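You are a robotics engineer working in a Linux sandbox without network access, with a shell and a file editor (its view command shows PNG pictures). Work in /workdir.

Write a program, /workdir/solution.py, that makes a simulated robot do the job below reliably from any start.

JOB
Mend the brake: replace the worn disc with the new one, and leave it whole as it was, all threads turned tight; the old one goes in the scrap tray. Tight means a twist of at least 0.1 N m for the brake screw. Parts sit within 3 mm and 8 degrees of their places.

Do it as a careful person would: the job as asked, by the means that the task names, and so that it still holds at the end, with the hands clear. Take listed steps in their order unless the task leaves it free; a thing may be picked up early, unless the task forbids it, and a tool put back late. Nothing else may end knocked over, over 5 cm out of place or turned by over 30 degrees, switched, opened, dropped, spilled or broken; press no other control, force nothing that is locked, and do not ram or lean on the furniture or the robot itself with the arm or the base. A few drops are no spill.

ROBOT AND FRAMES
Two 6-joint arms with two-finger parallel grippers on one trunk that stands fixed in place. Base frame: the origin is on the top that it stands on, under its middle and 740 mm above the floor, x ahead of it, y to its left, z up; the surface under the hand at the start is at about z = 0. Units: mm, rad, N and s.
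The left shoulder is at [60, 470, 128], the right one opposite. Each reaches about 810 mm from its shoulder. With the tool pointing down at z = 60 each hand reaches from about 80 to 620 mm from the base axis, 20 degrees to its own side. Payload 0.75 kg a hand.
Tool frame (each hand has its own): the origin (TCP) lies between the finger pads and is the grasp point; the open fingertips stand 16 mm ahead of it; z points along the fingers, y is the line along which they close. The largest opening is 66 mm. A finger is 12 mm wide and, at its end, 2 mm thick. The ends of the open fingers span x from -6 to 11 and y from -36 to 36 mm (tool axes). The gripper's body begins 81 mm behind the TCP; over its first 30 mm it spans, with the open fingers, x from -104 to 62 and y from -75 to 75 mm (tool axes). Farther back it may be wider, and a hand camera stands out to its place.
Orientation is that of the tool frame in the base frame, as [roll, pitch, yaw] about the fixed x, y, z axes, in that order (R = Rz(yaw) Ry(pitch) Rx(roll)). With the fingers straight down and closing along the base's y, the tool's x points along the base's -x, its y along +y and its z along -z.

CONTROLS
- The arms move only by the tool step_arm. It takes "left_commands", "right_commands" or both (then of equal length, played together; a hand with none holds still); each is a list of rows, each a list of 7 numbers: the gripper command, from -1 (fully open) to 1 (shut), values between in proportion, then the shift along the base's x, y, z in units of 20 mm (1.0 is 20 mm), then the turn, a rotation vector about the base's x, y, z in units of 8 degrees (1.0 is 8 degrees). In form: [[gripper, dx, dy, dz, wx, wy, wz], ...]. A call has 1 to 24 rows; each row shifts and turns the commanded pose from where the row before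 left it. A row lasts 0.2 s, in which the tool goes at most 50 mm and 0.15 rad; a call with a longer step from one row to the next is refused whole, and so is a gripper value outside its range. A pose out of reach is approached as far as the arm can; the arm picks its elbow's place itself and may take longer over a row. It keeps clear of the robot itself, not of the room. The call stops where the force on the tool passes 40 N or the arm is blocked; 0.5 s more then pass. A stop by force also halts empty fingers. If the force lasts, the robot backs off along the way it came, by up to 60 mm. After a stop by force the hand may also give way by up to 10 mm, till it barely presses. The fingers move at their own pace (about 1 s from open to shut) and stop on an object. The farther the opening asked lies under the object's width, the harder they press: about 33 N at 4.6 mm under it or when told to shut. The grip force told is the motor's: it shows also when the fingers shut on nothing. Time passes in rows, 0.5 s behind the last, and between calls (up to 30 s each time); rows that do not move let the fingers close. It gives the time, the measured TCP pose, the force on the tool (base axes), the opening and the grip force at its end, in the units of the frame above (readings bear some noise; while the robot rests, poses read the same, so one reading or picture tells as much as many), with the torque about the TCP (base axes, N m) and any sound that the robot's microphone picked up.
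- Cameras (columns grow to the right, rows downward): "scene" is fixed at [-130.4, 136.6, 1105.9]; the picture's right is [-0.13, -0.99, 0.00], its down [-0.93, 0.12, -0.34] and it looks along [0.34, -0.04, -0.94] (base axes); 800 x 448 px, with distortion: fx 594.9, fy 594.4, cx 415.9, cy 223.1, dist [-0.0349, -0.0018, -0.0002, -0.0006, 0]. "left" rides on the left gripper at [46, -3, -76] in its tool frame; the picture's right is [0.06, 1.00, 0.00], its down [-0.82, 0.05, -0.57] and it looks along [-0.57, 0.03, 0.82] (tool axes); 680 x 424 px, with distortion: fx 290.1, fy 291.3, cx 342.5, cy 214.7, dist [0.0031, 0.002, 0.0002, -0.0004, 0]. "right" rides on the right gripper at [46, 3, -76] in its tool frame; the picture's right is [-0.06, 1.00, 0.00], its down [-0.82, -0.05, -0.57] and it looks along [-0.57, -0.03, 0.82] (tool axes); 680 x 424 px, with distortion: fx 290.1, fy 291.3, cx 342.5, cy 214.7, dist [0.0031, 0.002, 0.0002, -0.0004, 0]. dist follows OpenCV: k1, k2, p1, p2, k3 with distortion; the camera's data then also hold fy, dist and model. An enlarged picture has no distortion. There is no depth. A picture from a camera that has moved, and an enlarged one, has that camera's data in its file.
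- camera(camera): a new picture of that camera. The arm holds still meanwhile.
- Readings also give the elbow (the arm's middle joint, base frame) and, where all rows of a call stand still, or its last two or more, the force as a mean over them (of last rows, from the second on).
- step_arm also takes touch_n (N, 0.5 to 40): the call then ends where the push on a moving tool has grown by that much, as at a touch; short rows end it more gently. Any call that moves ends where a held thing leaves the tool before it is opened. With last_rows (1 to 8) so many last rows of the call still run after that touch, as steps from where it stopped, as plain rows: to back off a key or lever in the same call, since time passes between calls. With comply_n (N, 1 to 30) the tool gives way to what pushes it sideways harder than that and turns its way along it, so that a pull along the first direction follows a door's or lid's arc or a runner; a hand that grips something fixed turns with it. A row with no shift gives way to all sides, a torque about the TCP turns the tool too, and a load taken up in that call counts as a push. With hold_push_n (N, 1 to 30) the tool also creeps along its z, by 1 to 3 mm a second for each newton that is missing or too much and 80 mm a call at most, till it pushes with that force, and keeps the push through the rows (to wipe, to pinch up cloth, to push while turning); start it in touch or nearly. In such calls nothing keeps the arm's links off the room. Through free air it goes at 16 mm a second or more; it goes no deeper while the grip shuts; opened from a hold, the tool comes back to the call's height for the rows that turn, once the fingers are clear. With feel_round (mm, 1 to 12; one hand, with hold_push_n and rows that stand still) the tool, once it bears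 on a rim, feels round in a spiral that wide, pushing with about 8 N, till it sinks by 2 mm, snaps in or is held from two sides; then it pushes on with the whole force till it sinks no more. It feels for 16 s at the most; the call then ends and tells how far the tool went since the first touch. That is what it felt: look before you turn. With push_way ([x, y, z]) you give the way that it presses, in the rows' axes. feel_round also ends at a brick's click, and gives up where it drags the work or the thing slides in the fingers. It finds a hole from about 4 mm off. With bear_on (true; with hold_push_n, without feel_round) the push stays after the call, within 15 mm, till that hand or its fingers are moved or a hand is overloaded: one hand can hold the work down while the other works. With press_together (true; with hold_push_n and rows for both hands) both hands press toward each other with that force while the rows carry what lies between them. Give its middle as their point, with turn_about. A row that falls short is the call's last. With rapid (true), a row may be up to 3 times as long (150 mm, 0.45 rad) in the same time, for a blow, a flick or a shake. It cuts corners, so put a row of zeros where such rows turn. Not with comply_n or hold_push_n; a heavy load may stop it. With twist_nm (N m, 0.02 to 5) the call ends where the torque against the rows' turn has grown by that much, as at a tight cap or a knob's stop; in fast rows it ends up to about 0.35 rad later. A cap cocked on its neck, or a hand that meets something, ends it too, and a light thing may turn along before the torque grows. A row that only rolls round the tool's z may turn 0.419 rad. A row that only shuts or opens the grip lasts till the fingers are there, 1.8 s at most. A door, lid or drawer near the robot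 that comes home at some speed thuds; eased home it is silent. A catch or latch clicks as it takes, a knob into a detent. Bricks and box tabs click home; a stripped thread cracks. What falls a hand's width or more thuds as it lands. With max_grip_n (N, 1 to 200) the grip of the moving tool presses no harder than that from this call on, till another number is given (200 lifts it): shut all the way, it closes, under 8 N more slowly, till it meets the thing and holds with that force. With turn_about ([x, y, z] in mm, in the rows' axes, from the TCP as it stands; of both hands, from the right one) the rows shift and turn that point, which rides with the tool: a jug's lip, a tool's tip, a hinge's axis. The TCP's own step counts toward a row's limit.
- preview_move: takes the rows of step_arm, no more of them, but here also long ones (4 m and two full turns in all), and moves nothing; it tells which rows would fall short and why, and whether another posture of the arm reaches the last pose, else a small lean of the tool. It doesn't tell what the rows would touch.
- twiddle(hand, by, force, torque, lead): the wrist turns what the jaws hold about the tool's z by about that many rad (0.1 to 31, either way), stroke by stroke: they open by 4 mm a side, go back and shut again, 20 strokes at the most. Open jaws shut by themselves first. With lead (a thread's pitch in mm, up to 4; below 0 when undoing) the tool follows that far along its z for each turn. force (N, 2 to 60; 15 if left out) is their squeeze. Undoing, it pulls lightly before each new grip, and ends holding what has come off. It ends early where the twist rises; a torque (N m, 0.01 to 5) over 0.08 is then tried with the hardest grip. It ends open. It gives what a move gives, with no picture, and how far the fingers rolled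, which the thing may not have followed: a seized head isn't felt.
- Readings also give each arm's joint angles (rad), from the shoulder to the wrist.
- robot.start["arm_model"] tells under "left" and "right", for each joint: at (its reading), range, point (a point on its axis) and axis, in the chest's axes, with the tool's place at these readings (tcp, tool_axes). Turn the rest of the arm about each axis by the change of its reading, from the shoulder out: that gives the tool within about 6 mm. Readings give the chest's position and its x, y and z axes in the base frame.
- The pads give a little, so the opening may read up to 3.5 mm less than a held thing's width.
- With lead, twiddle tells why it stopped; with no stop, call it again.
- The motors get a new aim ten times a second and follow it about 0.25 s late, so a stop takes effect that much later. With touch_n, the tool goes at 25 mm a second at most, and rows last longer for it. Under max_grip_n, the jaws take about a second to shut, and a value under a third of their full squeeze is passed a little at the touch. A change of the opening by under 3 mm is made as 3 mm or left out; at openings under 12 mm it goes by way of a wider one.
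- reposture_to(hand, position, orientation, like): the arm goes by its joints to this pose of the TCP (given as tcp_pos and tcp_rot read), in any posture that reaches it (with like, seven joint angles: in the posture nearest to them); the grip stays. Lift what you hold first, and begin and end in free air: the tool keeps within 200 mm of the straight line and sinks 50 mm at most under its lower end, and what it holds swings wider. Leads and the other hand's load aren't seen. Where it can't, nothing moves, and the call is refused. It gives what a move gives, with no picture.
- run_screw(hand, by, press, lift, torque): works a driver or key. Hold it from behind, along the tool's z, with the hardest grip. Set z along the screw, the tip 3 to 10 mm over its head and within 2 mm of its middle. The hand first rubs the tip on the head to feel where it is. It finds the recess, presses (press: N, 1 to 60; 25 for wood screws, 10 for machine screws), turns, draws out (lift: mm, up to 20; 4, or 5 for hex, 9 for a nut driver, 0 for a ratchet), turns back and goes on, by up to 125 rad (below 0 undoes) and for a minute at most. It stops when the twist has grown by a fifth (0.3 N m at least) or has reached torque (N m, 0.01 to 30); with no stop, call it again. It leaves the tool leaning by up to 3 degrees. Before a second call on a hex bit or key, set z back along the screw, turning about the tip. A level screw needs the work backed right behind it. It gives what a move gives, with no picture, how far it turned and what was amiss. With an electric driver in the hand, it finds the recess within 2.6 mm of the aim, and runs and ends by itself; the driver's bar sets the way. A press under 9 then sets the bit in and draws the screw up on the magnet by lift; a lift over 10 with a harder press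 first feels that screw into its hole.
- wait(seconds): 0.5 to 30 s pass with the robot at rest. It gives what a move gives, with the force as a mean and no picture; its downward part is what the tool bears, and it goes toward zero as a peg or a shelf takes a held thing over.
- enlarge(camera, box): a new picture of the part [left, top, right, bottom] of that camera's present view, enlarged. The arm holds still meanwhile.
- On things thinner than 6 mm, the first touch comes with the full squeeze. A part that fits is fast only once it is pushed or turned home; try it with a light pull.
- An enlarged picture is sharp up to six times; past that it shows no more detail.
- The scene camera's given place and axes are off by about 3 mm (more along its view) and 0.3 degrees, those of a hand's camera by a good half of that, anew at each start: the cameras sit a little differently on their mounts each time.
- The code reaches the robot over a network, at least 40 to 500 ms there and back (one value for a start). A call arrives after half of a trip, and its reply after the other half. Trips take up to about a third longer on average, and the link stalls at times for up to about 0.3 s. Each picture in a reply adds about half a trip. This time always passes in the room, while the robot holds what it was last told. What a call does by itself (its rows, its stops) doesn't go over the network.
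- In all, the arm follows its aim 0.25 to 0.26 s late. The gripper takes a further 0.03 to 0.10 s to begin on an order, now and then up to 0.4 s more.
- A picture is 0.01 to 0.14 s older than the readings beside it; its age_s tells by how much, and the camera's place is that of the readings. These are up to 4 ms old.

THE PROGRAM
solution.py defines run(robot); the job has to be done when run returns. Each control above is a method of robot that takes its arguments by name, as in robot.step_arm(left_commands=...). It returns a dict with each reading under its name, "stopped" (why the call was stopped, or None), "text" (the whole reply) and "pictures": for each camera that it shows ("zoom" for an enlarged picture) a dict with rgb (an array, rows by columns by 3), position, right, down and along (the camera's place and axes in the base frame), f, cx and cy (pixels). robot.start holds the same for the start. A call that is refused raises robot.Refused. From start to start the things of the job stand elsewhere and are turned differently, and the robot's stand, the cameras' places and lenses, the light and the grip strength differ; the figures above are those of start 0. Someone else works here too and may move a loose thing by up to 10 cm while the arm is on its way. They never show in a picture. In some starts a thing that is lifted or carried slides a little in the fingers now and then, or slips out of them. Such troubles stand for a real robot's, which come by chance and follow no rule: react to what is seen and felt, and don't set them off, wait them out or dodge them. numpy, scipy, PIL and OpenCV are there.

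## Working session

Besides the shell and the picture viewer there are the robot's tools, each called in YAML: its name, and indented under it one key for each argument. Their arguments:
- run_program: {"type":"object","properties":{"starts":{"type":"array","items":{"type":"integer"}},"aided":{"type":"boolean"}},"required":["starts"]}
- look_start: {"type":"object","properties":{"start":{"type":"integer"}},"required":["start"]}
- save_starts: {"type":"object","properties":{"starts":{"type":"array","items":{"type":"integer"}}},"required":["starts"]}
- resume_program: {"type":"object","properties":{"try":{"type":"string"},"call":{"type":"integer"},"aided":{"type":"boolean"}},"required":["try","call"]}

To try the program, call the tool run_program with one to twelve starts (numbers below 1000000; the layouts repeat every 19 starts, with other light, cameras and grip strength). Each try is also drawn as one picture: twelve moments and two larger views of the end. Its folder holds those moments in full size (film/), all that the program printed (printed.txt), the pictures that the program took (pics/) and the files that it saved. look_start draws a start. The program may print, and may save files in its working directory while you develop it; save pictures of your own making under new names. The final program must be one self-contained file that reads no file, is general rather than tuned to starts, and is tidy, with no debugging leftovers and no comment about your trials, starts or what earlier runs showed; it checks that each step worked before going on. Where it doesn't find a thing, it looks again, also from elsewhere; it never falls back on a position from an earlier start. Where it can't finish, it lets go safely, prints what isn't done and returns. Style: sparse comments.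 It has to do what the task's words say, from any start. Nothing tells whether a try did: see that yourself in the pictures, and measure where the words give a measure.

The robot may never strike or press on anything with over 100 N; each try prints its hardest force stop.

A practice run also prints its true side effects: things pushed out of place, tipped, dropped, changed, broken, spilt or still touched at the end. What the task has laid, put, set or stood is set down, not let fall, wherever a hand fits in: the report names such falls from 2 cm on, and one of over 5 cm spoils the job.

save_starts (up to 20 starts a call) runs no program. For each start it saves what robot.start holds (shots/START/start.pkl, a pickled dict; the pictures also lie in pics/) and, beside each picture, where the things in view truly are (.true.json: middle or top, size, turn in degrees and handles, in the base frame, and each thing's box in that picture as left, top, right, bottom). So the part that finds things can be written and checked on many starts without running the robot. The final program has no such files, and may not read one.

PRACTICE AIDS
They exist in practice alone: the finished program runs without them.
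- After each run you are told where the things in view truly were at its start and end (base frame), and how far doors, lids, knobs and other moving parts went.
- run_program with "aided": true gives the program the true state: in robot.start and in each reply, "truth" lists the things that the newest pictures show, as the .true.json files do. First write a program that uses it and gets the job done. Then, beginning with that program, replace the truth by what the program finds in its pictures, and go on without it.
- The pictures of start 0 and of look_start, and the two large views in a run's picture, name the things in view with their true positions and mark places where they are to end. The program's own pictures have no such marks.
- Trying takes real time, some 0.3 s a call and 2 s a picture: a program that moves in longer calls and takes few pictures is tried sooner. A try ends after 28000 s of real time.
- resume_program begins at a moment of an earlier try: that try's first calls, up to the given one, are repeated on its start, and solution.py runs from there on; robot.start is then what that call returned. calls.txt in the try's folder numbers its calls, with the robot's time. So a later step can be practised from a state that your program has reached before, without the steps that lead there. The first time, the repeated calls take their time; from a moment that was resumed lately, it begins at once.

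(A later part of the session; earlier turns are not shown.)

```bash
cd /workdir; ls dev; wc -l dev/*.py; cat mk.sh; cat final.py
```

```text
X9.npy
arm.py
bench.py
dbg.py
drivers.pkl
dv.py
job.py
job0.py
lay.py
layouts.pkl
mock.py
models.py
mont.py
note.py
old
parts.py
screw.py
screws.py
sets.pkl
t1.py
t10.py
t11.py
t12.py
t13.py
t14.py
t15.py
t16.py
t17.py
t18.py
t19.py
t2.py
t20.py
t21.py
t22.py
t23.py
t24.py
t25.py
t26.py
t27.py
t28.py
t29.py
t3.py
t30.py
t31.py
t32.py
t33.py
t34.py
t35.py
t36.py
t37.py
t4.py
t5.py
t6.py
t7.py
t8.py
t9.py
t_off.py
t_st.py
t_tau.py
v_core.py
x1.py
x10.py
x11.py
x12.py
x13.py
x14.py
x15.py
x16.py
x16a.py
x17.py
x17a.py
x18.py
x19.py
x2.py
x20.py
x21.py
x22.py
x23.py
x24.py
x25.py
x26.py
x27.py
x28.py
x3.py
x4.py
x5.py
x6.py
x7.py
x8.py
x9.py
x_lib.py
   381 dev/arm.py
   157 dev/bench.py
    52 dev/dbg.py
    81 dev/dv.py
   149 dev/job.py
    97 dev/job0.py
    10 dev/lay.py
   114 dev/mock.py
   147 dev/models.py
    13 dev/mont.py
    18 dev/note.py
   381 dev/parts.py
    65 dev/screw.py
   370 dev/screws.py
     9 dev/t1.py
    13 dev/t10.py
    38 dev/t11.py
     9 dev/t12.py
    15 dev/t13.py
    22 dev/t14.py
    13 dev/t15.py
    12 dev/t16.py
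    27 dev/t17.py
    20 dev/t18.py
     9 dev/t19.py
    33 dev/t2.py
    34 dev/t20.py
    11 dev/t21.py
    25 dev/t22.py
    15 dev/t23.py
    14 dev/t24.py
    20 dev/t25.py
     8 dev/t26.py
    40 dev/t27.py
    11 dev/t28.py
    20 dev/t29.py
    10 dev/t3.py
    24 dev/t30.py
    11 dev/t31.py
    17 dev/t32.py
    15 dev/t33.py
    23 dev/t34.py
    32 dev/t35.py
    50 dev/t36.py
    22 dev/t37.py
    14 dev/t4.py
    30 dev/t5.py
    36 dev/t6.py
    17 dev/t7.py
    13 dev/t8.py
     8 dev/t9.py
    12 dev/t_off.py
    21 dev/t_st.py
    28 dev/t_tau.py
   435 dev/v_core.py
    30 dev/x1.py
    13 dev/x10.py
    33 dev/x11.py
    21 dev/x12.py
    29 dev/x13.py
    21 dev/x14.py
    17 dev/x15.py
    67 dev/x16.py
    34 dev/x16a.py
    37 dev/x17.py
    22 dev/x17a.py
    27 dev/x18.py
    66 dev/x19.py
    36 dev/x2.py
    16 dev/x20.py
    25 dev/x21.py
    42 dev/x22.py
    17 dev/x23.py
    32 dev/x24.py
    20 dev/x25.py
     9 dev/x26.py
     9 dev/x27.py
    62 dev/x28.py
    33 dev/x3.py
    26 dev/x4.py
    25 dev/x5.py
    51 dev/x6.py
    28 dev/x7.py
    28 dev/x8.py
    21 dev/x9.py
    46 dev/x_lib.py
  4214 total
#!/bin/sh
# usage: mk.sh "prelude" files...
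pre="$1"; shift
cd /workdir/dev; (cat v_core.py arm.py note.py models.py dbg.py; echo "$pre"; cat "$@") > ../solution.py; cd /tmp; python -c "import sys; sys.path.insert(0,'/workdir'); sys.dont_write_bytecode=True; import solution"
"""Build the clean program: python final.py [target]"""
import sys,re,ast
src=''.join(open('/workdir/dev/'+f).read() for f in 'v_core.py arm.py models.py bench.py screws.py parts.py job.py'.split())
src=''.join(l for l in src.splitlines(True) if not l.rstrip().endswith('# DEV')).replace('FIRST[0]','0').replace(', twist=0.0','')
src=re.sub(r'\n{4,}','\n\n\n',src)
ast.parse(src)
for w in ('log(','note(','TRUTH','DEV','true_screw','TWIST'): assert w not in src,w
open(sys.argv[1] if sys.argv[1:] else '/workdir/solution.py','w').write(src); print(len(src.splitlines()),'lines')
```

```bash
cd /workdir; cat dev/job.py
```

```text
# ---------------------------------------------------------------- the job


class Job(Fitting):
    def __init__(self, robot):
        super().__init__(robot)
        self.screws = [Screw(1), Screw(-1)]
        self.steps = [("finding the things", self.survey),
                      ("undoing the screws", self.loosen),
                      ("laying the driver down", self.clear_hands),
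                      ("taking the cover off", self.open),
                      ("putting the worn disc in the scrap tray", self.discard),
                      ("fitting the new disc", self.renew),
                      ("putting the cover back", self.close),
                      ("tightening the screws", self.fasten),
                      ("putting the driver back", self.return_driver)]

    def loosen(self):
        for screw in self.screws:
            if screw.home != OUT:
                self.undo(screw)

    def clear_hands(self):
        """A new disc that lies awkwardly is moved first, while the driver is not in the way."""
        if self.holder(self.driver) and not self.new.lost and 1.5 < self.plan(self.new, [self.new.T])[0] < np.inf:
            self.put_aside(self.new)
        self.return_driver()

    def open(self):
        for part in self.layers:
            if self.aloft(part) or self.holder(part) or part.lost:
                self.put_aside(part)
        if self.came_apart():
            raise Failed("the plate has slipped out")

    def discard(self):
        if not self.scrapped(self.worn):
            self.scrap(self.worn)
        if not self.scrapped(self.worn):
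            raise Failed("the worn disc is not in the tray")

    def renew(self):
        if not self.new.seated:
            self.mount(self.new)

    def close(self):
        """The housing lies loose on the plate, and is set right by itself if its screws are off the posts."""
        if self.housing in self.layers and self.aloft(self.housing) and not self.plate.seated:
            self.put_aside(self.housing)
        for part in self.layers[::-1]:
            if not part.seated:
                self.mount(part)
        if self.came_apart():
            raise Failed("the plate has slipped out")
        self.housing.T, self.layers[:] = self.layers[0].T, [self.housing, self.plate]
        if self.misfit(self.housing) > 1.3:
            self.straighten(self.housing)

    def fasten(self):
        """The first screw is only started, so that the cover can still shift for the second."""
        self.run_in(self.screws[0], 1.5)
        for screw in self.screws[::-1]:
            if screw.home != IN:
                self.tighten(screw)

    def withdraw(self):
        """Get the hands out of whatever they were at, set a held part down and park."""
        for arm in sorted(self.arms, key=lambda arm: arm.load is not None):
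            with suppress(Failed, self.robot.Refused):
                if isinstance(arm.load, Part):
                    self.unload(arm)
                elif not arm.load and np.linalg.norm(arm.tip - tip_of(arm.rest)) > 40:
                    arm.grip(min(OPEN, max(arm.opening, arm.width + 10)))
                    arm.move(arm.first([backed(arm.true, by) for by in (115, 50, 20, 0)]), 20)
            with suppress(Failed, self.robot.Refused):
                self.park(arm)

    def look_again(self):
        """Find the motor again, and the thing that was being handled."""
        thing, body = self.busy, self.motor.body
        if self.motor.T is None or thing is self.motor:
            return
        with suppress(Failed, self.robot.Refused):
            self.motor.body = BARE
            self.find_motor()
        self.motor.body = body
        with suppress(Failed, self.robot.Refused):
            if thing is self.driver and not self.holder(thing):
                self.find(thing)
            elif not self.holder(thing):
                self.trace(thing)
                if thing is self.cover and self.came_apart():
                    self.trace(self.plate)

    def work(self):
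        """Go through the steps; gives those that are left undone."""
        at, failures = FIRST[0], [0] * len(self.steps)
        while at < len(self.steps):
            name, step = self.steps[at]
            try:
                step()
                at += 1
                save("step%d" % at, self)  # DEV
            except (Failed, self.robot.Refused) as trouble:
                print(f"{name}: {trouble}")
                log("TROUBLE", name, trouble, max(a.reply["clock"] for a in self.arms)); traceback.print_exc(file=LOGF)  # DEV
                if STOP[0] or max(a.reply["clock"] for a in self.arms) > 2600 or sum(failures) > 9: raise  # DEV
                failures[at] += 1
                if failures[at] > 6:
                    break
                if step == self.open and self.cover.seated and failures[at] == 2:
                    at = 1
                    for screw in self.screws:
                        screw.place(THREAD, 0, THREAD)
                self.withdraw()
                self.look_again()
        return [name for name, _ in self.steps[at:]]

    def give_up(self):
        self.withdraw()
        with suppress(Failed, self.robot.Refused):
            self.return_driver()
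        for arm in self.arms:
            with suppress(Failed, self.robot.Refused):
                if arm.load:
                    self.abandon(arm)
        self.withdraw()

    def abandon(self, arm):
        """Lower whatever is still held till it touches, and open."""
        T = leaning(np.array([230, 0.6 * arm.rest[1, 3], 0]), np.pi, np.radians(40 * (arm.hold[2, 3] > 60)), 0)
        T = raised(T, 30 - apply(T @ arm.hold, arm.load.corners)[:, 2].min())
        self.go(arm, T)
        for z in range(5, 50, 5):
            if arm.force[2] < 10:
                arm.follow([raised(T, -z)])
        arm.load = None
        arm.grip(OPEN)


def run(robot):
    robot = Spy(robot)  # DEV
    job = Job(robot)
    left = job.work()
    if left:
        job.give_up()
    print("Not done: " + "; ".join(left) if left else "The brake is mended.")
```

```bash
cd /workdir; cat dev/parts.py
```

```text
# ---------------------------------------------------------------- the parts

PLAY = 12.0  # how much wider than a part the fingers open
SHAFT_TOP = 104.0


class Fitting(Screwing):
    def seats(self, part):
        M = self.motor.T
        if part.body is DISC:
            return [M @ flat(0, 0, 80, k * np.pi / 2) for k in range(4)]
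        return [M, rolled(M, np.pi)] if part is self.plate else [M]

    def seat(self, part, seated):
        for piece in (part, self.plate, self.housing) if part is self.cover else (part,):
            piece.seated = seated
        disc = LINING if self.worn.seated or self.new.seated else HUB
        self.motor.body = FRAME + disc + PLATE * self.plate.seated + (HOUSING if self.housing.seated else STUDS)

    def where(self, part):
        return self.seats(part)[0] if part.seated else part.T

    def aloft(self, part, T=None):
        """Whether a part is up on the motor, not down on the table."""
        return apply(self.where(part) if T is None else T, part.pivot)[2] > 50

    def blocks(self, moving):
        M, S, D = self.motor.T, self.tray.T, self.driver.T
        found = [block(M, 0, 900, 900), block(np.eye(4), 75, r=52), block(np.eye(4), 600, r=32),
                 block(M, 14, 60, 50), block(M, 76, 46, 31), block(M, 112, r=5),
                 *(block(M, 92, r=5.5, x=x) for x in (PITCH, -PITCH)),
                 *(block(S, 30, 2, 55, x=x) for x in (63, -63)), *(block(S, 30, 65, 2, y=y) for y in (53, -53)),
                 block(facing(D, UP) @ pose((0, 0, 102), np.c_[UP, (0, -1, 0), (1, 0, 0)]), 15 if self.holder(self.driver) else 40, 88, r=16)]
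        for part in (*self.layers, self.worn, self.new):
            if part is not moving and not part.lost:
                T = self.where(part)
                found.append(block(T, apply(T, part.corners)[:, 2].max(), part.length - part.radius, r=part.radius))
        return found

    def strain(self, arm, T, part, blocks):
        """How hard it is for a hand to stand at T and over it: for its reach, and for the room around it."""
        spare = next((s for s in (0.06, 0.04, 0.02) if all(arm.reach(raised(T, z), s) is not None for z in (0, 40))), None)
        if spare is None:
            return np.inf
        fingers = gaps(apply(raised(T, 6), finger_points(part.span + PLAY, (0, 5, 10, 16, 24, 34, 46))), blocks).min()
        body = apply(T, BODY_POINTS)
        room = min(2.5 * fingers, gaps(body, blocks).min(), body[:, 2].min() - 9)
        return np.inf if room < 4 else (0.06 - spare) * 25 + max(0, 14 - room) / 7 + max(0, body[:, 0].max() - 290) / 40

    def plan(self, part, goals):
        """The easiest way to bring a part to one of the goals: its cost, the arm, the grip and the goal."""
        if part.lost:
            raise Failed(f"the {part.name} is not found")
        blocks, start, best = self.blocks(part), self.where(part), (np.inf, None, None, None)
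        holder, start = self.holder(part), raised(start, max(0, 3 - apply(start, part.pivot)[2]))
        if lean(start) > 8:  # what lies tilted may be set down so
            goals = goals + [pose(G[:3, 3], rolled(np.eye(4), heading(G) - heading(start))[:3, :3] @ start[:3, :3])
                             for G in goals if not self.aloft(part, G)]
        ways = [(0, holder, inv(holder.hold))] if holder else [(cost, arm, H) for cost, H in part.grips for arm in self.arms if not arm.load]
        for cost, arm, H in ways:
            if cost < best[0] and not holder:
                cost += self.strain(arm, start @ H, part, blocks)
            for G in goals:
                if cost < best[0]:
                    best = min(best, (cost + self.strain(arm, G @ H, part, blocks), arm, H, G), key=lambda way: way[0])
        log("plan", part.name, "%.2f" % best[0], *((best[1].side, "lean %.0f" % lean(best[2]), "cam", (start @ best[2])[:3, 0], apply(best[3], part.pivot)) if best[1] else ()))  # DEV
        return best

    def clearings(self, arm, part):
        """Poses for a part on bare ground within an arm's easy reach, the best places first."""
        side, start = np.sign(arm.rest[1, 3]), self.where(part)
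        blocks = self.blocks(part)[1:] + [block(self.tray.T, 30, 65, 55)]
        arm.opening = arm.opening if arm.load else OPEN
        self.go(arm, hand_pose((190, side * 210, 220) if arm.load else (260, side * 210, 340), 0), 200)
        view = arm.picture()
        if arm.load:
            view.blind |= cv2.dilate(silhouette(view, arm.true @ arm.hold, part.body), np.ones((15, 15)))
        X = np.stack(np.meshgrid(np.arange(60, 340, 2.0), side * np.arange(-40, 440, 2.0), 4.0, indexing="ij"), -1)[:, :, 0]
        uv = view.pixels(X.reshape(-1, 3))
        tone = view.sample(view.tone, uv.reshape(*X.shape[:2], 2))
        edge = np.hypot(*(cv2.Sobel(cv2.GaussianBlur(tone, (0, 0), 0.8), cv2.CV_32F, k, 1 - k) / 8 for k in (0, 1))).max(2)
        bare = (edge < np.clip(3 * np.median(edge), 3.5, 7)) & view.inside(uv).reshape(edge.shape) & (gaps(X, blocks) > 5)
        room = 2 * cv2.distanceTransform(np.pad(bare, 1).astype(np.uint8), cv2.DIST_L2, 5)[1:-1, 1:-1]
        cv2.imwrite("edge%d.png" % len(LOG), np.hstack([tone[..., ::-1], np.dstack([edge * 25] * 3), np.dstack([room * 4] * 3)]).clip(0, 255).astype(np.uint8))  # DEV
        spare, out = room - part.radius - 8, X[..., 0] + 0.24 * side * X[..., 1] - 215
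        cost = np.abs(out) / 40 - np.minimum(spare, 20) / 8 + np.linalg.norm(X - apply(start, part.pivot), axis=2) / 300
        cost[(spare <= 0) | (X[..., 0] > 70 + max(self.motor.middle[0], self.driver.middle[0]))] = np.inf
        while np.isfinite(cost.min()):
            at = X[np.unravel_index(cost.argmin(), cost.shape)]
            cost[np.linalg.norm(X - at, axis=2) < 30] = np.inf
            poses = [flat(*at[:2], 4 - part.foot, heading(start) + a) for a in np.radians(sorted(range(-180, 180, 15), key=abs))]
            ends = [(apply(T, np.outer((1, -1), (part.length, 0, 0))) - X[0, 0]) / (2, 2 * side, 1) for T in poses]
            yield [T for T, at in zip(poses, ends) if view.sample(room, at[:, 1::-1]).min() > 8]

    def see_part(self, arm, part, reach):
        """Bring a hand and a part into one frame: by the motor if the part sits on it."""
        if part.seated:
            return self.sight(arm, reach)
        view = arm.picture(apply(part.T, part.corners), 1.45 + reach / 25)
        others = [(self.motor.T, BARE[:3] + STUDS)] + [(self.where(self.housing), HOUSING)] * (part is self.plate)
        T = part.fit(view, [part.T], reach + 5, others, (0, -10, 10) if reach > 15 else (0,), 1.0 if reach > 15 else 0.4)
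        if T is None:
            raise Failed(f"the {part.name} is not where it was")
        part.T = T

    def see_load(self, arm, view=None, strict=False):
        """Strictly, it must not have tilted in the fingers; nor may the cover have sunk, as it does when it loses its plate."""
        part, guess = arm.load, arm.true @ arm.hold
        view = view or arm.picture(apply(guess, part.corners), 1.3)
        T = part.fit(view, [guess], 0, doubt=0.4, least=0.8)
        if T is None:
            hinge = pose(part.pivot)
            swings = [guess @ hinge @ pose(R=rot(a * inv(arm.hold)[:3, 1])) @ inv(hinge) for a in (0, -0.2, 0.2, -0.4, 0.4)]
            T = part.fit(view, swings, 8, turns=(0, -10, 10))
        if T is None:
            raise Failed(f"the {part.name} is not seen in the hand")
        arm.hold = inv(arm.true) @ T
        arm.focus = apply(arm.hold, part.foot * UP)
        sunk = (part.pivot - apply(inv(guess) @ T, part.pivot))[2]
        if strict and (lean(inv(guess) @ T) > 7 or part is self.cover and sunk > 3.5):
            raise Failed(f"the {part.name} has slid in the fingers")
        return T

    def grasp(self, part, goals):
        """Grip a part so that it can be brought to one of the goals. Gives the arm and that goal."""
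        for _ in range(3):
            cost, arm, H, G = self.plan(part, goals)
            if arm is None:
                raise Failed(f"the {part.name} is out of reach")
            before = self.where(part)
            arm.opening, arm.focus = OPEN, apply(inv(H), part.pivot)
            self.go(arm, arm.first([raised(backed(before @ H, 60 - up), up) for up in (0, 30, 60)], 0.02))
            self.see_part(arm, part, 25)
            start = self.where(part)
            if lean(inv(before) @ start) < 5 and self.strain(arm, start @ H, part, self.blocks(part)) < cost + 1:
                break
        arm.opening = part.span + PLAY
        arm.move(raised(start @ H, 20), 20)
        self.see_part(arm, part, 0)
        start = self.where(part)
        T = raised(start @ H, -2.5 * (part.seated and part in (self.cover, self.plate)))
        arm.settle(raised(T, 18), 1.2, 3.0, 1.5, 4)
        arm.follow([raised(T, z) for z in (14, 10, 6)])
        arm.settle(arm.above(T, 4), 1.0, 2.0, 2.0, 5)
        arm.sink(-arm.miss(T)[0][2])
        log("take", part.name, *arm.miss(T), arm.force, arm.reply["clock"])  # DEV
        if np.linalg.norm(arm.miss(T)[0]) > 4.5 or abs(arm.grip(0) - part.span) > 5:
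            raise Failed(f"the {part.name} was missed")
        log("   gripped", arm.width, *arm.miss(T), arm.force)  # DEV
        arm.load, arm.hold = part, inv(arm.true) @ start
        self.refuge = start if self.aloft(part, G) else G
        return arm, G

    def take(self, part, goals):
        if self.holder(part):
            _, arm, _, G = self.plan(part, goals)
            if arm is None:
                raise Failed(f"the {part.name} can't be brought to its place")
            return arm, G
        arm, G = self.grasp(part, goals)
        self.lift(arm)
        part.T = self.see_load(arm, strict=self.aloft(part, G))
        return arm, G

    def lift(self, arm):
        part, T = arm.load, arm.true
        if self.aloft(part, T @ arm.hold) and not arm.creep(raised(T, 9), -7):
            arm.creep(T, 3)
            self.let_go(arm)
            raise Failed(f"the {part.name} does not come off")
        log("   lifted", *arm.miss(T), arm.force)  # DEV
        self.seat(part, False)
        arm.follow([raised(T, z) for z in (3, 6, 10, 15, 19, 24, 32, 40) if z > -arm.miss(T)[0][2]])

    def unload(self, arm):
        """Get rid of a part after a failure."""
        part = arm.load
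        if part.seated:
            return self.let_go(arm)
        foot = apply(arm.true @ arm.hold, part.foot * UP) - self.motor.middle
        if np.hypot(*foot[:2]) < 70 and -20 < foot[2] < 30:
            self.lift(arm)
        if self.aloft(part, self.refuge):
            return self.put_aside(part)
        self.set_down(arm, self.refuge)

    def let_go(self, arm):
        part, arm.load = arm.load, None
        part.T, T = arm.true @ arm.hold, arm.true
        arm.grip(part.span + PLAY)
        arm.follow([raised(T, z) for z in (5, 12, 22, 40)])

    def set_down(self, arm, G):
        """Lower the load till the ground bears it."""
        part, T = arm.load, G @ inv(arm.hold)
        self.go(arm, raised(T, 28))
        arm.settle(arm.above(T, 15), 2, 3, 2, 3)
        arm.creep(raised(T, -25), 5)
        log("   down", arm.miss(T)[0], arm.force)  # DEV
        if arm.miss(T)[0][2] < -17:
            self.refuge = arm.true @ arm.hold @ pose(100 * UP)
            raise Failed(f"something lies where the {part.name} is to go")
        self.let_go(arm)
        self.see_part(arm, part, 8)

    def put_aside(self, part):
        self.busy = part
        arm = self.holder(part) or self.plan(part, [self.where(part)])[1]
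        for goals in islice(self.clearings(arm, part), 8) if arm else ():
            if self.plan(part, goals)[1]:
                return self.set_down(*self.take(part, goals))
        raise Failed(f"the {part.name} can't be put aside")

    def side_views(self, part):
        """Pictures of a part from aside, the easiest first."""
        T, blocks, views = self.where(part), self.blocks(part), []
        middle = apply(T, part.pivot)
        for arm, turn in product(self.arms, np.radians(range(0, 360, 15))):
            way = circle(1, 0)[round((heading(T) + turn) * 24 / np.pi) % 48]
            H = hand_pose(middle + 110 * way + 125 * UP, np.arctan2(way[1], way[0]))
            sight_line = np.linspace(middle + 45 * unit(way + UP), apply(H, arm.mount[:3, 3]), 20)
            if not arm.load and gaps(sight_line, blocks[1:]).min() > 18:
                views.append((self.strain(arm, H, part, blocks) + np.cos(turn) ** 2 + np.linalg.norm(arm.tip - tip_of(H)) / 300, arm, H))
        for cost, arm, H in sorted(views, key=lambda view: view[0])[:6:3]:
            if cost < np.inf:
                arm.opening = OPEN
                self.go(arm, H)
                yield arm.picture(apply(T, part.corners), 2.2)

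    def came_apart(self):
        """The plate can slip out from under the housing unfelt. If its lower edge doesn't show, they are two from now on."""
        if self.cover not in self.layers:
            return False
        skirt, missing = [Solid("plate", [lozenge(83.5), lozenge(92)])], False
        for view in self.side_views(self.cover):
            T = self.housing.fit(view, [self.where(self.cover)], 25, turns=(0, -6, 6))
            if T is not None:
                T = inv(view.T) @ T
                X, uv, normal, _ = edge_points(view, T, skirt, [(T, HOUSING)], 3)
                band = np.abs(((view.project(apply(T, X + 8 * UP)) - uv) * normal).sum(1)) * (X[:, 2] < 84)
                offset, clear = edge_peaks(view, uv, normal, 6)
                shown = (clear * (np.abs(offset) < 0.12 * band[:, None] + 0.5)).max(1)[band > band.max() / 2]
                log("plate shows %.2f" % shown.mean(), len(shown), "band %.0f" % band.max())  # DEV
                missing = shown.mean() < 0.36
                if not missing:
                    break
        if missing:
            self.layers[:], self.busy = [self.housing, self.plate], self.plate
            self.housing.T = self.where(self.cover)
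            self.plate.T, self.plate.lost = pose((self.motor.middle - self.housing.middle) / 2) @ self.housing.T, True
            self.seat(self.plate, False)
        return missing

    def scrap(self, part):
        self.busy = part
        arm, G = self.take(part, [self.tray.T @ flat(0, 0, 8, a) for a in np.radians(range(0, 360, 20))])
        self.go(arm, raised(G @ inv(arm.hold), 110))
        view, before = arm.picture(), self.tray.T
        held = [(self.see_load(arm, view), part.body)]
        T = self.tray.fit(view, [before], 30, held, (0, -8, 8))
        for guess in self.tray.guesses(view) if T is None else ():
            T = self.tray.fit(view, [guess], 45, held, self.tray.turns)
        if T is None:
            self.put_aside(part)
            self.find(self.tray, near=self.tray.middle)
            raise Failed("the tray is not where it was")
        self.tray.T = self.tray.settled(T, view.T[:3, 3])
        self.refuge = pose((self.tray.T - before)[:3, 3] * (1, 1, 0)) @ G
        self.set_down(arm, self.refuge)

    def scrapped(self, part):
        x, y, z = apply(inv(self.tray.T), part.middle)
        return not part.seated and not self.holder(part) and abs(x) < 48 and abs(y) < 38 and z < 20

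    def watch_load(self, arm, reach):
        """See the part in the hand and the motor behind it."""
        part = arm.load
        marks = np.vstack([apply(self.motor.T, oblong(55, 45, 60)), apply(arm.true @ arm.hold, part.corners)])
        view = arm.picture(marks, 1.05 + reach / 80)
        self.align(arm, view, reach, [(self.see_load(arm, view, True), part.body)])

    def wriggle(self, arm, T):
        """Roll a part that sticks to and fro, under the push that is on it, till it is down at T."""
        for turn in np.radians([3, 3, -3, -3, -3, -3, 3, 3]):
            if arm.miss(T)[0][2] < 0:
                arm.play([rolled(arm.aim, turn)] * 2)
                log("   rolled", *arm.miss(T), arm.force)  # DEV

    def thread(self, arm, G, entry, tight):
        """Lower the load past a height at which it may catch. A tight fit is pushed harder."""
        def over(z):
            return raised(G @ inv(arm.hold), z)

        for _ in range(4):
            for across in (0.7, 0.4):
                self.watch_load(arm, 0)
                arm.settle(arm.above(over(entry), 3), across, 1.2, 2 * across, 8)
            log("hover", *arm.miss(over(0)), arm.reply["clock"], arm.bias * 1000)  # DEV
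            arm.creep(over(entry - 3.5), 10 if tight else 5)
            if tight:
                self.wriggle(arm, over(entry - 3.2))
            self.watch_load(arm, 0)
            log("   sunk", *arm.miss(over(0)), arm.force)  # DEV
            if arm.miss(over(entry - 3.2))[0][2] > 0:
                return
            arm.creep(over(entry + 2), -8)
        raise Failed(f"the {arm.load.name} does not go on")

    def see_on_motor(self, arm, part, guesses, reach):
        """Whether a part shows on the motor, near one of the guesses."""
        arm.opening = OPEN
        self.overlook(arm, arm.roll)
        view = self.sight(arm, 12 + reach, [(guesses[0], part.body)])
        for _ in range(2):
            T = part.fit(view, guesses, reach, turns=part.turns if reach else (0, -4, 4), doubt=1.0 if reach else 0.3,
                         least=0.75 if reach else None)
            if T is None:
                return False
            self.align(arm, view, 0, [(T, part.body)])
            guesses, reach = [T], 0
        part.T = T
        log("   left", apply(inv(self.motor.T) @ T, part.pivot), np.degrees(rotvec(inv(self.motor.T) @ T)), "misfit %.1f" % self.misfit(part), [(t["name"][:5], t["centre"], t["yaw"], t["tilt"]) for t in TRUTH[0].get("truth", []) if t["name"] in ("joint motor", "new disc", "pressure plate", "green magnet housing", "brake screw") and "centre" in t])  # DEV
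        return True

    def misfit(self, part):
        """How far the rim of a part lies from where it should on the motor."""
        rim = part.pivot + np.outer((1, -1), (min(PITCH, part.length), 0, 0))
        return min(np.linalg.norm((apply(part.T, rim) - apply(G, rim)) * (1, 1, 0.6), axis=1).max() for G in self.seats(part))

    def trace(self, part):
        """Find a part again: on the motor, if there is room for it, else on the table."""
        G, last = self.seats(part)[0], self.where(part)
        self.seat(part, False)
        over = (self.housing, self.plate, self.worn, self.new) if part.body is DISC else (self.housing,)
        if not any(other.seated for other in over) and (self.aloft(part) or part.lost):
            free = [arm for arm in self.arms if not arm.load]
            arm = min(free, key=lambda arm: np.linalg.norm(arm.points[0] - self.motor.middle))
            if self.see_on_motor(arm, part, [G, raised(G, 16)], 20):
                part.T, part.lost = rolled(part.T, np.pi * (part.T[:3, 0] @ G[:3, 0] < 0)), False
                return self.seat(part, self.misfit(part) < 3)
        self.find(part, near=apply(last, part.pivot))

    def mount(self, part):
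        self.busy = part
        if self.plan(part, self.seats(part))[0] > 3.5:
            self.put_aside(part)
        arm, G = self.take(part, self.seats(part))
        tall, T = SHAFT_TOP - G[2, 3] - part.foot, G @ inv(arm.hold)
        beside = [pose(T[:3, :2] @ (30, y) * (1, 1, 0) + (x, 0, tall + 30)) @ T for y in (-65, 65, -40, 40, 0) for x in (0, 20, 40, 60)]
        self.go(arm, arm.first([P for P in beside if np.hypot(*P[:2, 3]) > 130] + [raised(T, tall + 30)], 0.03))
        self.watch_load(arm, 25)
        arm.move(raised(G @ inv(arm.hold), tall + 24), 25)
        arm.settle(raised(G @ inv(arm.hold), tall + 12), 1.5, 3, 2, 3)
        self.thread(arm, G, tall, False)
        if tall - 5 > part.snug + 8:
            arm.follow([raised(G @ inv(arm.hold), z) for z in np.linspace(tall - 8, part.snug + 6, 3)])
        self.thread(arm, G, part.snug, True)
        arm.creep(raised(G @ inv(arm.hold), -1.0), 7)
        self.wriggle(arm, raised(G @ inv(arm.hold), 2.2))
        log("   seated", *arm.miss(G @ inv(arm.hold)), arm.force)  # DEV
        self.let_go(arm)
        if not self.see_on_motor(arm, part, [G], 0) or self.misfit(part) > 4:
            raise Failed(f"the {part.name} does not lie on its seat")
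        self.seat(part, True)

    def straighten(self, part):
        """Turn a part right where it lies on the motor."""
        self.busy = part
        arm, G = self.grasp(part, self.seats(part))
        arm.focus = apply(arm.hold, part.pivot)
        for _ in range(3):
            self.watch_load(arm, 0)
            turn = heading(G @ inv(arm.true @ arm.hold))
            log("straighten", np.degrees(turn), *arm.miss(G @ inv(arm.hold)), arm.force)  # DEV
            if abs(turn) > 0.012:
                arm.settle(spun(arm.true, arm.focus, turn), 1.0, 2.0, 0.4, 4)
        self.let_go(arm)
        if not self.see_on_motor(arm, part, [G], 0):
            raise Failed(f"the {part.name} does not lie on its seat")
```

```bash
cd /workdir; cat dev/bench.py dev/models.py
```

```text
# ---------------------------------------------------------------- finding things

LOOKOUTS = [(270, 230, 0), (270, 40, 0), (220, 330, 90), (140, 330, 150), (250, 150, -60)]  # x, outward, camera's azimuth
STEADY = (0.15, 0.15, 0.02, 0.03, 0.03, 0.08)  # what is left of the motor's spread after a short move


class Bench:
    """The arms, the cameras and what is known of the things on the table."""

    def __init__(self, robot):
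        self.robot = robot
        self.arms = [Arm(robot, side) for side in ("left", "right")]
        self.scene = Camera(robot, "scene")
        self.motor = Thing("motor", WHOLE, (0, 0, 90), (90, 90), (8, 8, 8, 3, 3, 4), range(0, 180, 7), self.motor_guesses, 0.6)
        self.driver = Thing("driver", DRIVER, (0, 0, 150), (15, 25), (8, 8, 8, 4, 4, 6), (0, -3, 3, -6, 6, -10, 10),
                            driver_guesses, 0.45, 12, 1.0)
        self.tray = Thing("tray", TRAY, (0, 0, 25), (25, 25), (8, 8, 6, 2, 2, 6), range(0, 180, 7),
                          by_colour("red", 18, 4000, 30000), 0.5)
        self.worn, self.new = (Part(name, DISC, -4, -2.5, 46, 8, 0.7, [(a, 0) for a in range(0, 360, 10)], range(-68, 37, 4), [0],
                                    range(0, 90, 10), colour and by_colour(colour, 12, 450, 3000, 10))
                               for name, colour in (("worn disc", None), ("new disc", "orange")))
        self.cover, self.housing, self.plate = (
            Part(name, body, foot, *measures, [(a + b, (a / wide) ** 2) for a in range(-wide, wide + 1, 7) for b in (0, 180)],
                 range(0, 37, 4), [0, -4, 4], range(0, 180, 7), colour and by_colour(colour, 25, 900, 7000, -foot))
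            for name, body, colour, foot, *measures, wide in (("cover", COVER, "green", 84, 85.5, 50, 8, 4.5, 28),
                                                              ("housing", HOUSING, "green", 92, 102.5, 38, 5, 2.8, 42),
                                                              ("plate", PLATE + BORES, None, 84, 85.5, 50, 8, 1.7, 28)))
        self.layers = [self.cover]  # the housing goes along on the plate, unless they come apart
        self.worn.seated = self.cover.seated = self.housing.seated = self.plate.seated = True
        self.rack = None  # where the driver belongs, while it is away
        self.refuge = None  # where the part in the hand can be set down
        self.busy = self.motor  # the thing that is being handled

    def motor_guesses(self, view):
        if self.motor.body is BARE:
            return [pose((x, y, 0)) @ self.motor.T for x in range(-90, 91, 30) for y in range(-90, 91, 30)]
        return patches(view, "green", 103, 900, 7000)

    def clutter(self, thing):
        """Known things that may be taken for a part that is sought by its outline."""
        loose = [other for other in (self.driver, self.new, self.worn, self.layers[0]) if not (other.lost or other.seated or self.holder(other))]
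        known = thing in (self.worn, self.plate)
        return [(np.eye(4), TRUNK), (self.motor.T, BARE[1:]), *((other.T, other.body) for other in loose)] if known else []

    def spot(self, thing, camera, view):
        """Look closer at whatever may be the thing in a wide view."""
        last, clutter = np.array([150.0, 0, 0]) if thing.T is None else thing.middle, self.clutter(thing)
        guesses = [T for T in thing.guesses(view.without(clutter)) if thing.off(T, 0) < WORKSPACE]
        guesses.sort(key=lambda T: 0 if clutter else thing.off(T, last))
        for _ in range(6):
            if not guesses:
                break
            place = apply(guesses[0], thing.pivot)
            here = [T for T in guesses if thing.off(T, place) < 40]
            guesses = [T for T in guesses if thing.off(T, place) >= 40]
            close = camera.picture(np.vstack([apply(T, thing.corners) for T in here]), 1.3).without(clutter)
            here = [T for T in thing.guesses(close) if thing.off(T, place) < 40] or here
            T = thing.fit(close, here, 16, turns=thing.turns, least=0.75 if clutter else None)
            if T is not None:
                if thing is not self.driver and thing.T is not None and T[:3, 0] @ thing.T[:3, 0] < 0:
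                    T = rolled(T, np.pi)
                thing.T, thing.lost = thing.settled(T, close.T[:3, 3]), False
                return True
        return False

    def lookouts(self, near):
        """Cameras to search with: a hand's over a likely place, the fixed one, and the hands' from several sides."""
        free = [arm for arm in self.arms if not arm.load]
        for arm in free:
            arm.opening = OPEN
        for roll in () if near is None else (1.6, -1.6):
            arm = min(free, key=lambda arm: np.linalg.norm(arm.points[0] - near))
            with suppress(Failed):
                self.go(arm, arm.stance(near * (1, 1, 0), np.array([-25, 0, 230]), roll, 0.05))
                yield arm
        self.park(*free)
        yield self.scene
        for (x, out, azimuth), arm in product(LOOKOUTS, free):
            side = np.sign(arm.rest[1, 3])
            T = hand_pose((x, side * out, 250), side * np.radians(azimuth))
            if arm.reach(T) is not None:
                self.go(arm, T, 200)
                yield arm

    def find(self, *things, near=None):
        for thing in things:
            thing.lost = True
        for camera in self.lookouts(near):
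            view = camera.picture()
            things = [thing for thing in things if not self.spot(thing, camera, view)]
            if not things:
                return
        raise Failed("not found: " + ", ".join(thing.name for thing in things))

    def other(self, arm):
        return self.arms[arm is self.arms[0]]

    def holder(self, thing):
        return next((arm for arm in self.arms if arm.load is thing), None)

    def park(self, *arms):
        for arm in arms:
            if np.linalg.norm(arm.tip - tip_of(arm.rest)) > 40:
                arm.travel(arm.rest)

    def go(self, arm, T, level=135.0):
        """Travel with the other arm out of the way."""
        self.park(self.other(arm))
        arm.travel(T, level)

    def align(self, arm, view, reach, others=()):
        """Correct an arm's readings by how its camera sees the motor."""
        M = self.motor.T
        for reach, doubt, least in [(reach, 1, None), (45, 1, None)] if reach else [(0, STEADY, 0.75), (0, 0.35, None), (25, 1, None)]:
            T = self.motor.fit(view, [M], reach, others, (0, -4, 4, -8, 8) if reach else (0,), doubt, least)
            if T is not None and arm.trusted and self.motor.differs(T, 20, 6):
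                self.motor.T = flat(*apply(T, self.motor.pivot)[:2], 0, heading(T))
                raise Failed("the motor has moved")
            if T is not None:
                arm.correct(M @ inv(T) @ arm.true)
                view.T = arm.eye
                return view
        raise Failed("the motor is not where it was")

    def sight(self, arm, reach, others=()):
        marks = apply(self.motor.T, np.vstack([oblong(60, 50, 14), oblong(46, 31, 100)]))
        return self.align(arm, arm.picture(marks, 1.05 + reach / 60), reach, others)

    def overlook(self, arm, roll):
        self.go(arm, arm.stance(self.motor.middle + 22 * UP, np.array([-25, 0, 100]), np.clip(roll, -2.7, 2.7), 0.05))

    def find_motor(self):
        """Find the motor; if it stands somewhere new, let both hands see it there."""
        before = self.motor.T
        self.find(self.motor)
        if before is not None and not self.motor.differs(before, 8, 5):
            self.motor.T = before
            return False
        self.motor.T = flat(*self.motor.middle[:2], 0, heading(self.motor.T))
        for arm in self.arms:
            arm.trusted = False
            for roll in (0.0, 1.2, -1.2) * (arm.load is None):
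                self.overlook(arm, roll)
                with suppress(Failed):
                    self.sight(arm, 25)
                    break
        self.park(*self.arms)
        return True

    def survey(self):
        for arm in self.arms:
            arm.reposture(arm.reach(arm.rest))
        if all(self.find_motor() for _ in range(4)):
            raise Failed("the motor keeps moving")
        self.find(self.driver, self.new, self.tray)


# ---------------------------------------------------------------- things

WORKSPACE = 460.0  # the things of the job lie within this distance of the trunk
PITCH = 34.0  # from the shaft to each screw
HEAD_TOP, THREAD = 103.0, 4.0
FRAME = [slab("base", 60, 50, 0, 14, 1), slab("body", 30, 30, 14, 66, 2, 0), slab("top", 46, 31, 66, 76, 1),
         Rim("face", oblong(59, 49, 14.05)), Rim("face", oblong(45, 30, 76.05))]
PLATE = [Solid("plate", [lozenge(84), lozenge(92)])]
BORES = [Rim("bore", circle(r, 92.05, x)) for x, r in ((0, 4.8), (PITCH, 6), (-PITCH, 6))]
HOUSING = [Solid("flange", [lozenge(92), lozenge(98.5), lozenge(99, .5)]), drum("boss", 19, 99, 112, bevel=1),
           Rim("face", circle(18, 112.05)), Rim("hole", circle(5.45, 112.05)), *(drum("head", 5.3, 99, 105, x, 1, 0.0) for x in (PITCH, -PITCH))]
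COVER = PLATE + HOUSING
BARE = FRAME + [Solid("cover", [lozenge(76), lozenge(99), circle(19, 112)], 0)]
TRUNK = [drum("foot", 52, 0, 75), drum("pole", 32, 75, 180)]
HEAD = [drum("head", 5.3, 99, 103, bevel=1.1), Rim("top", circle(4.2, 103.05))]
STUDS = [drum("shaft", 4, 84, 104, bevel=0.8), Rim("end", circle(3.2, 104.05)),
         *(drum("post", 5.5, 76, 92, x, 0.8) for x in (PITCH, -PITCH)), *(Rim("top", circle(r, 92.05, x)) for x in (PITCH, -PITCH) for r in (3.9, 4.65))]
HUB = [Solid("hub", [oblong(7, 7, 76), oblong(7, 7, 83.2), oblong(6.2, 6.2, 84)], 0), Rim("top", oblong(6.2, 6.2, 84.05))]
LINING = [drum("disc", 23, 76, 84), Rim("core", circle(14, 84.05))]
WHOLE = FRAME + LINING + COVER
DISC = [drum("disc", 23, -4, 4), Rim("core", circle(14, 4.05)), Rim("hole", oblong(7.4, 7.4, 4.05))]
TRAY = [Solid("tray", [rounded(65, 54.6, 7.8, z) for z in (0, 26.4)]),
        Rim("brim", rounded(65, 54.6, 7.8, 26.45)), Rim("inside", rounded(62.7, 52.3, 5.7, 26.45))]


def squarish(r, z, power=2.7):
    points = circle(1, 0, n=40)
    return points * r / (np.abs(points) ** power).sum(1, keepdims=True) ** (1 / power) + z * UP


# The driver's frame: the origin at its tip, z toward its handle, x up as it lies.
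DRIVER = [Solid("shaft", [circle(r, z, n=24) for z, r in ((0, 0.7), (3, 2.5), (6, 3), (103, 3))]),
          Solid("collar", [squarish(r, z) for z, r in ((101.8, 7), (104, 10.6), (107, 12), (111, 12.1), (117, 11.1))]),
          Solid("waist", [squarish(10.9, z) for z in (112, 130)], 0),
          Solid("grip", [squarish(r, z) for z, r in ((126.1, 11.8), (136, 13.5), (146, 14.75), (156, 15), (187, 15.1),
                                                     (195, 14.6), (199, 13.3), (202, 8.2), (203.6, 4))]),
          Rim("band", squarish(11.9, 126)), Rim("band", squarish(15.2, 186.8))]


def driver_guesses(view):
    """Poses in which the handle's blue collar, dark grip and blue end all fall on their colours."""
    blue, dark = colour_mask(view, "blue"), colour_mask(view, "dark")
    marks = [(z, blue) for z in (108, 114, 120, 191, 195, 199)] + [(z, dark & ~blue) for z in range(134, 184, 8)]
    for patch in patches(view, "blue", 30, 80, 2200):
        for at in (114, 195):
            poses = [flat(*patch[:2, 3], 24, yaw) @ pose((at, 0, 0), np.c_[UP, (0, 1, 0), (-1, 0, 0)])
                     for yaw in np.radians(np.arange(0, 360, 3))]
            uv = view.pixels(np.vstack([apply(T, [(6, 0, z) for z, _ in marks]) for T in poses]))
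            hits = [mask[round(v), round(u)] if seen else 0.4
                    for (u, v), seen, (_, mask) in zip(uv, view.inside(uv), marks * len(poses))]
            score = np.reshape(hits, (len(poses), -1)).mean(1)
            best = np.argmax(sum(np.roll(score, k) for k in range(-4, 5)))
            if score[best] > 0.6:
                yield poses[best]


class Thing:
    """Something to be found and handled; T is its pose as last seen."""

    def __init__(self, name, body, pivot, heights, spread, turns, guesses, least=0.6, narrowest=0.0, weight=0.0):
        self.name, self.body, self.pivot, self.heights, self.spread = name, body, np.array(pivot, float), heights, spread
        self.turns, self.least, self.narrowest, self.weight = turns, least, narrowest, weight
        self.guesses = guesses or self.outlines
        points = np.vstack([piece.points for piece in body])
        low, high = points.min(0), points.max(0)
        self.corners = np.array([np.where([k & 1, k & 2, k & 4], high, low) for k in range(8)])
        self.T, self.seated, self.lost = None, False, False

    @property
    def middle(self):
        return apply(self.T, self.pivot)

    def off(self, T, point):
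        return np.linalg.norm(apply(T, self.pivot) - point)

    def differs(self, T, by, degrees):
        return self.off(T, self.middle) > by or abs(wrap(heading(T) - heading(self.T))) > np.radians(degrees)

    def settled(self, T, eye):
        """T shifted along the line of sight to a height at which the thing can lie."""
        at = apply(T, self.pivot)
        return pose((at - eye) * (np.clip(at[2], *self.heights) - at[2]) / (at[2] - eye[2])) @ T

    def fit(self, view, guesses, reach, others=(), turns=(0,), doubt=1.0, least=None):
        """The thing's pose near one of the guesses, or None where the picture doesn't bear it out."""
        spread = np.multiply(self.spread, doubt)
        T, share, count = best_fit(locate(view, self.body, [spun(guess, self.pivot, turn) for turn in np.radians(turns)],
                                          spread, others, reach, self.pivot) for guess in guesses)
        if reach > 15 and share < 0.88 and isinstance(self, Part):
            tilted = locate(view, self.body, self.cocked(T), spread, others, 0, self.pivot)
            T, share, count = tilted if tilted[1] > max(share + 0.08, 0.7) else (T, share, count)
        log("  fit", self.name, "%.2f %d" % (share, count), apply(T, self.pivot), apply(T, self.pivot) - apply(guesses[0], self.pivot), np.degrees(rotvec(inv(guesses[0]) @ T)))  # DEV
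        return T if share > (least or self.least) and count > 20 else None


class Part(Thing):
    """A flat part, gripped across its middle. In its own frame, its underside is at foot and the fingertips go to level.
    Its last snug mm onto the motor are a close fit."""

    def __init__(self, name, body, foot, level, span, snug, weight, ways, tilts, sides, turns, guesses):
        super().__init__(name, body, (0, 0, foot + 4), (4, 15), (8, 8, 6, 6, 6, 6), turns, guesses, 0.6, span - 10, weight)
        self.foot, self.span, self.snug = foot, span, snug
        self.length, self.radius = self.corners[-1, :2]
        self.grips = []
        for toward, awkward in ways:
            for tilt in tilts:
                H = leaning(level * UP, np.radians(toward), np.radians(tilt), 5.2 - abs(tilt) / 12)
                for side in sides:
                    axis = pose(level * UP) @ flat(0, 0, 0, np.radians(toward))
                    swung = axis @ pose(R=rot((np.radians(side), 0, 0))) @ inv(axis) @ H
                    self.grips.append((awkward + (tilt / 28) ** 2 - min(tilt, 0) / 30 + (side / 5) ** 2, raised(swung, 0.25 * abs(side))))
        self.grips.sort(key=lambda grip: grip[0])

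    def outlines(self, view):
        """The few places on the table, around where the part was last, at which its edges show best."""
        x, y, found = *self.middle[:2], []
        guesses = [flat(x, y, 2 - self.foot, turn) for turn in np.radians(self.turns)]
        for T in search_pose(view.from_above(np.array([x, y, 10]), 300), self.body, guesses, (), 260, self.pivot, 0, 3):
            if self.off(T, 0) < WORKSPACE and all(self.off(T, apply(other, self.pivot)) > 40 for other in found):
                found.append(T)
        return found[:3]

    def cocked(self, T):
        """T tilted every way."""
        at = pose(self.pivot)
        return [T @ at @ pose(R=rot(0.35 * axis)) @ inv(at) for axis in circle(1, 0, n=6)]


def by_colour(kind, z, least, most, up=0.0):
    return lambda view: (raised(T, up) for T in patches(view, kind, z, least, most))


def block(T, top, a=0.0, b=0.0, r=0.0, x=0.0, y=0.0):
    """A rounded box that stands on the table, for keeping clear of things."""
    return (*apply(T, (x, y, 0))[:2], heading(T), a, b, r, top)


def gaps(points, blocks):
    """Distance of points (..., 3) from the nearest block."""
    x, y, yaw, a, b, r, top = np.array(blocks).T
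    dx, dy = points[..., :1] - x, points[..., 1:2] - y
    u, v = np.abs(dx * np.cos(yaw) + dy * np.sin(yaw)) - a, np.abs(dy * np.cos(yaw) - dx * np.sin(yaw)) - b
    side = np.hypot(np.maximum(u, 0), np.maximum(v, 0)) + np.minimum(np.maximum(u, v), 0) - r
    over = points[..., 2:] - top
    return (np.hypot(np.maximum(side, 0), np.maximum(over, 0)) + np.minimum(np.maximum(side, over), 0)).min(-1)
```

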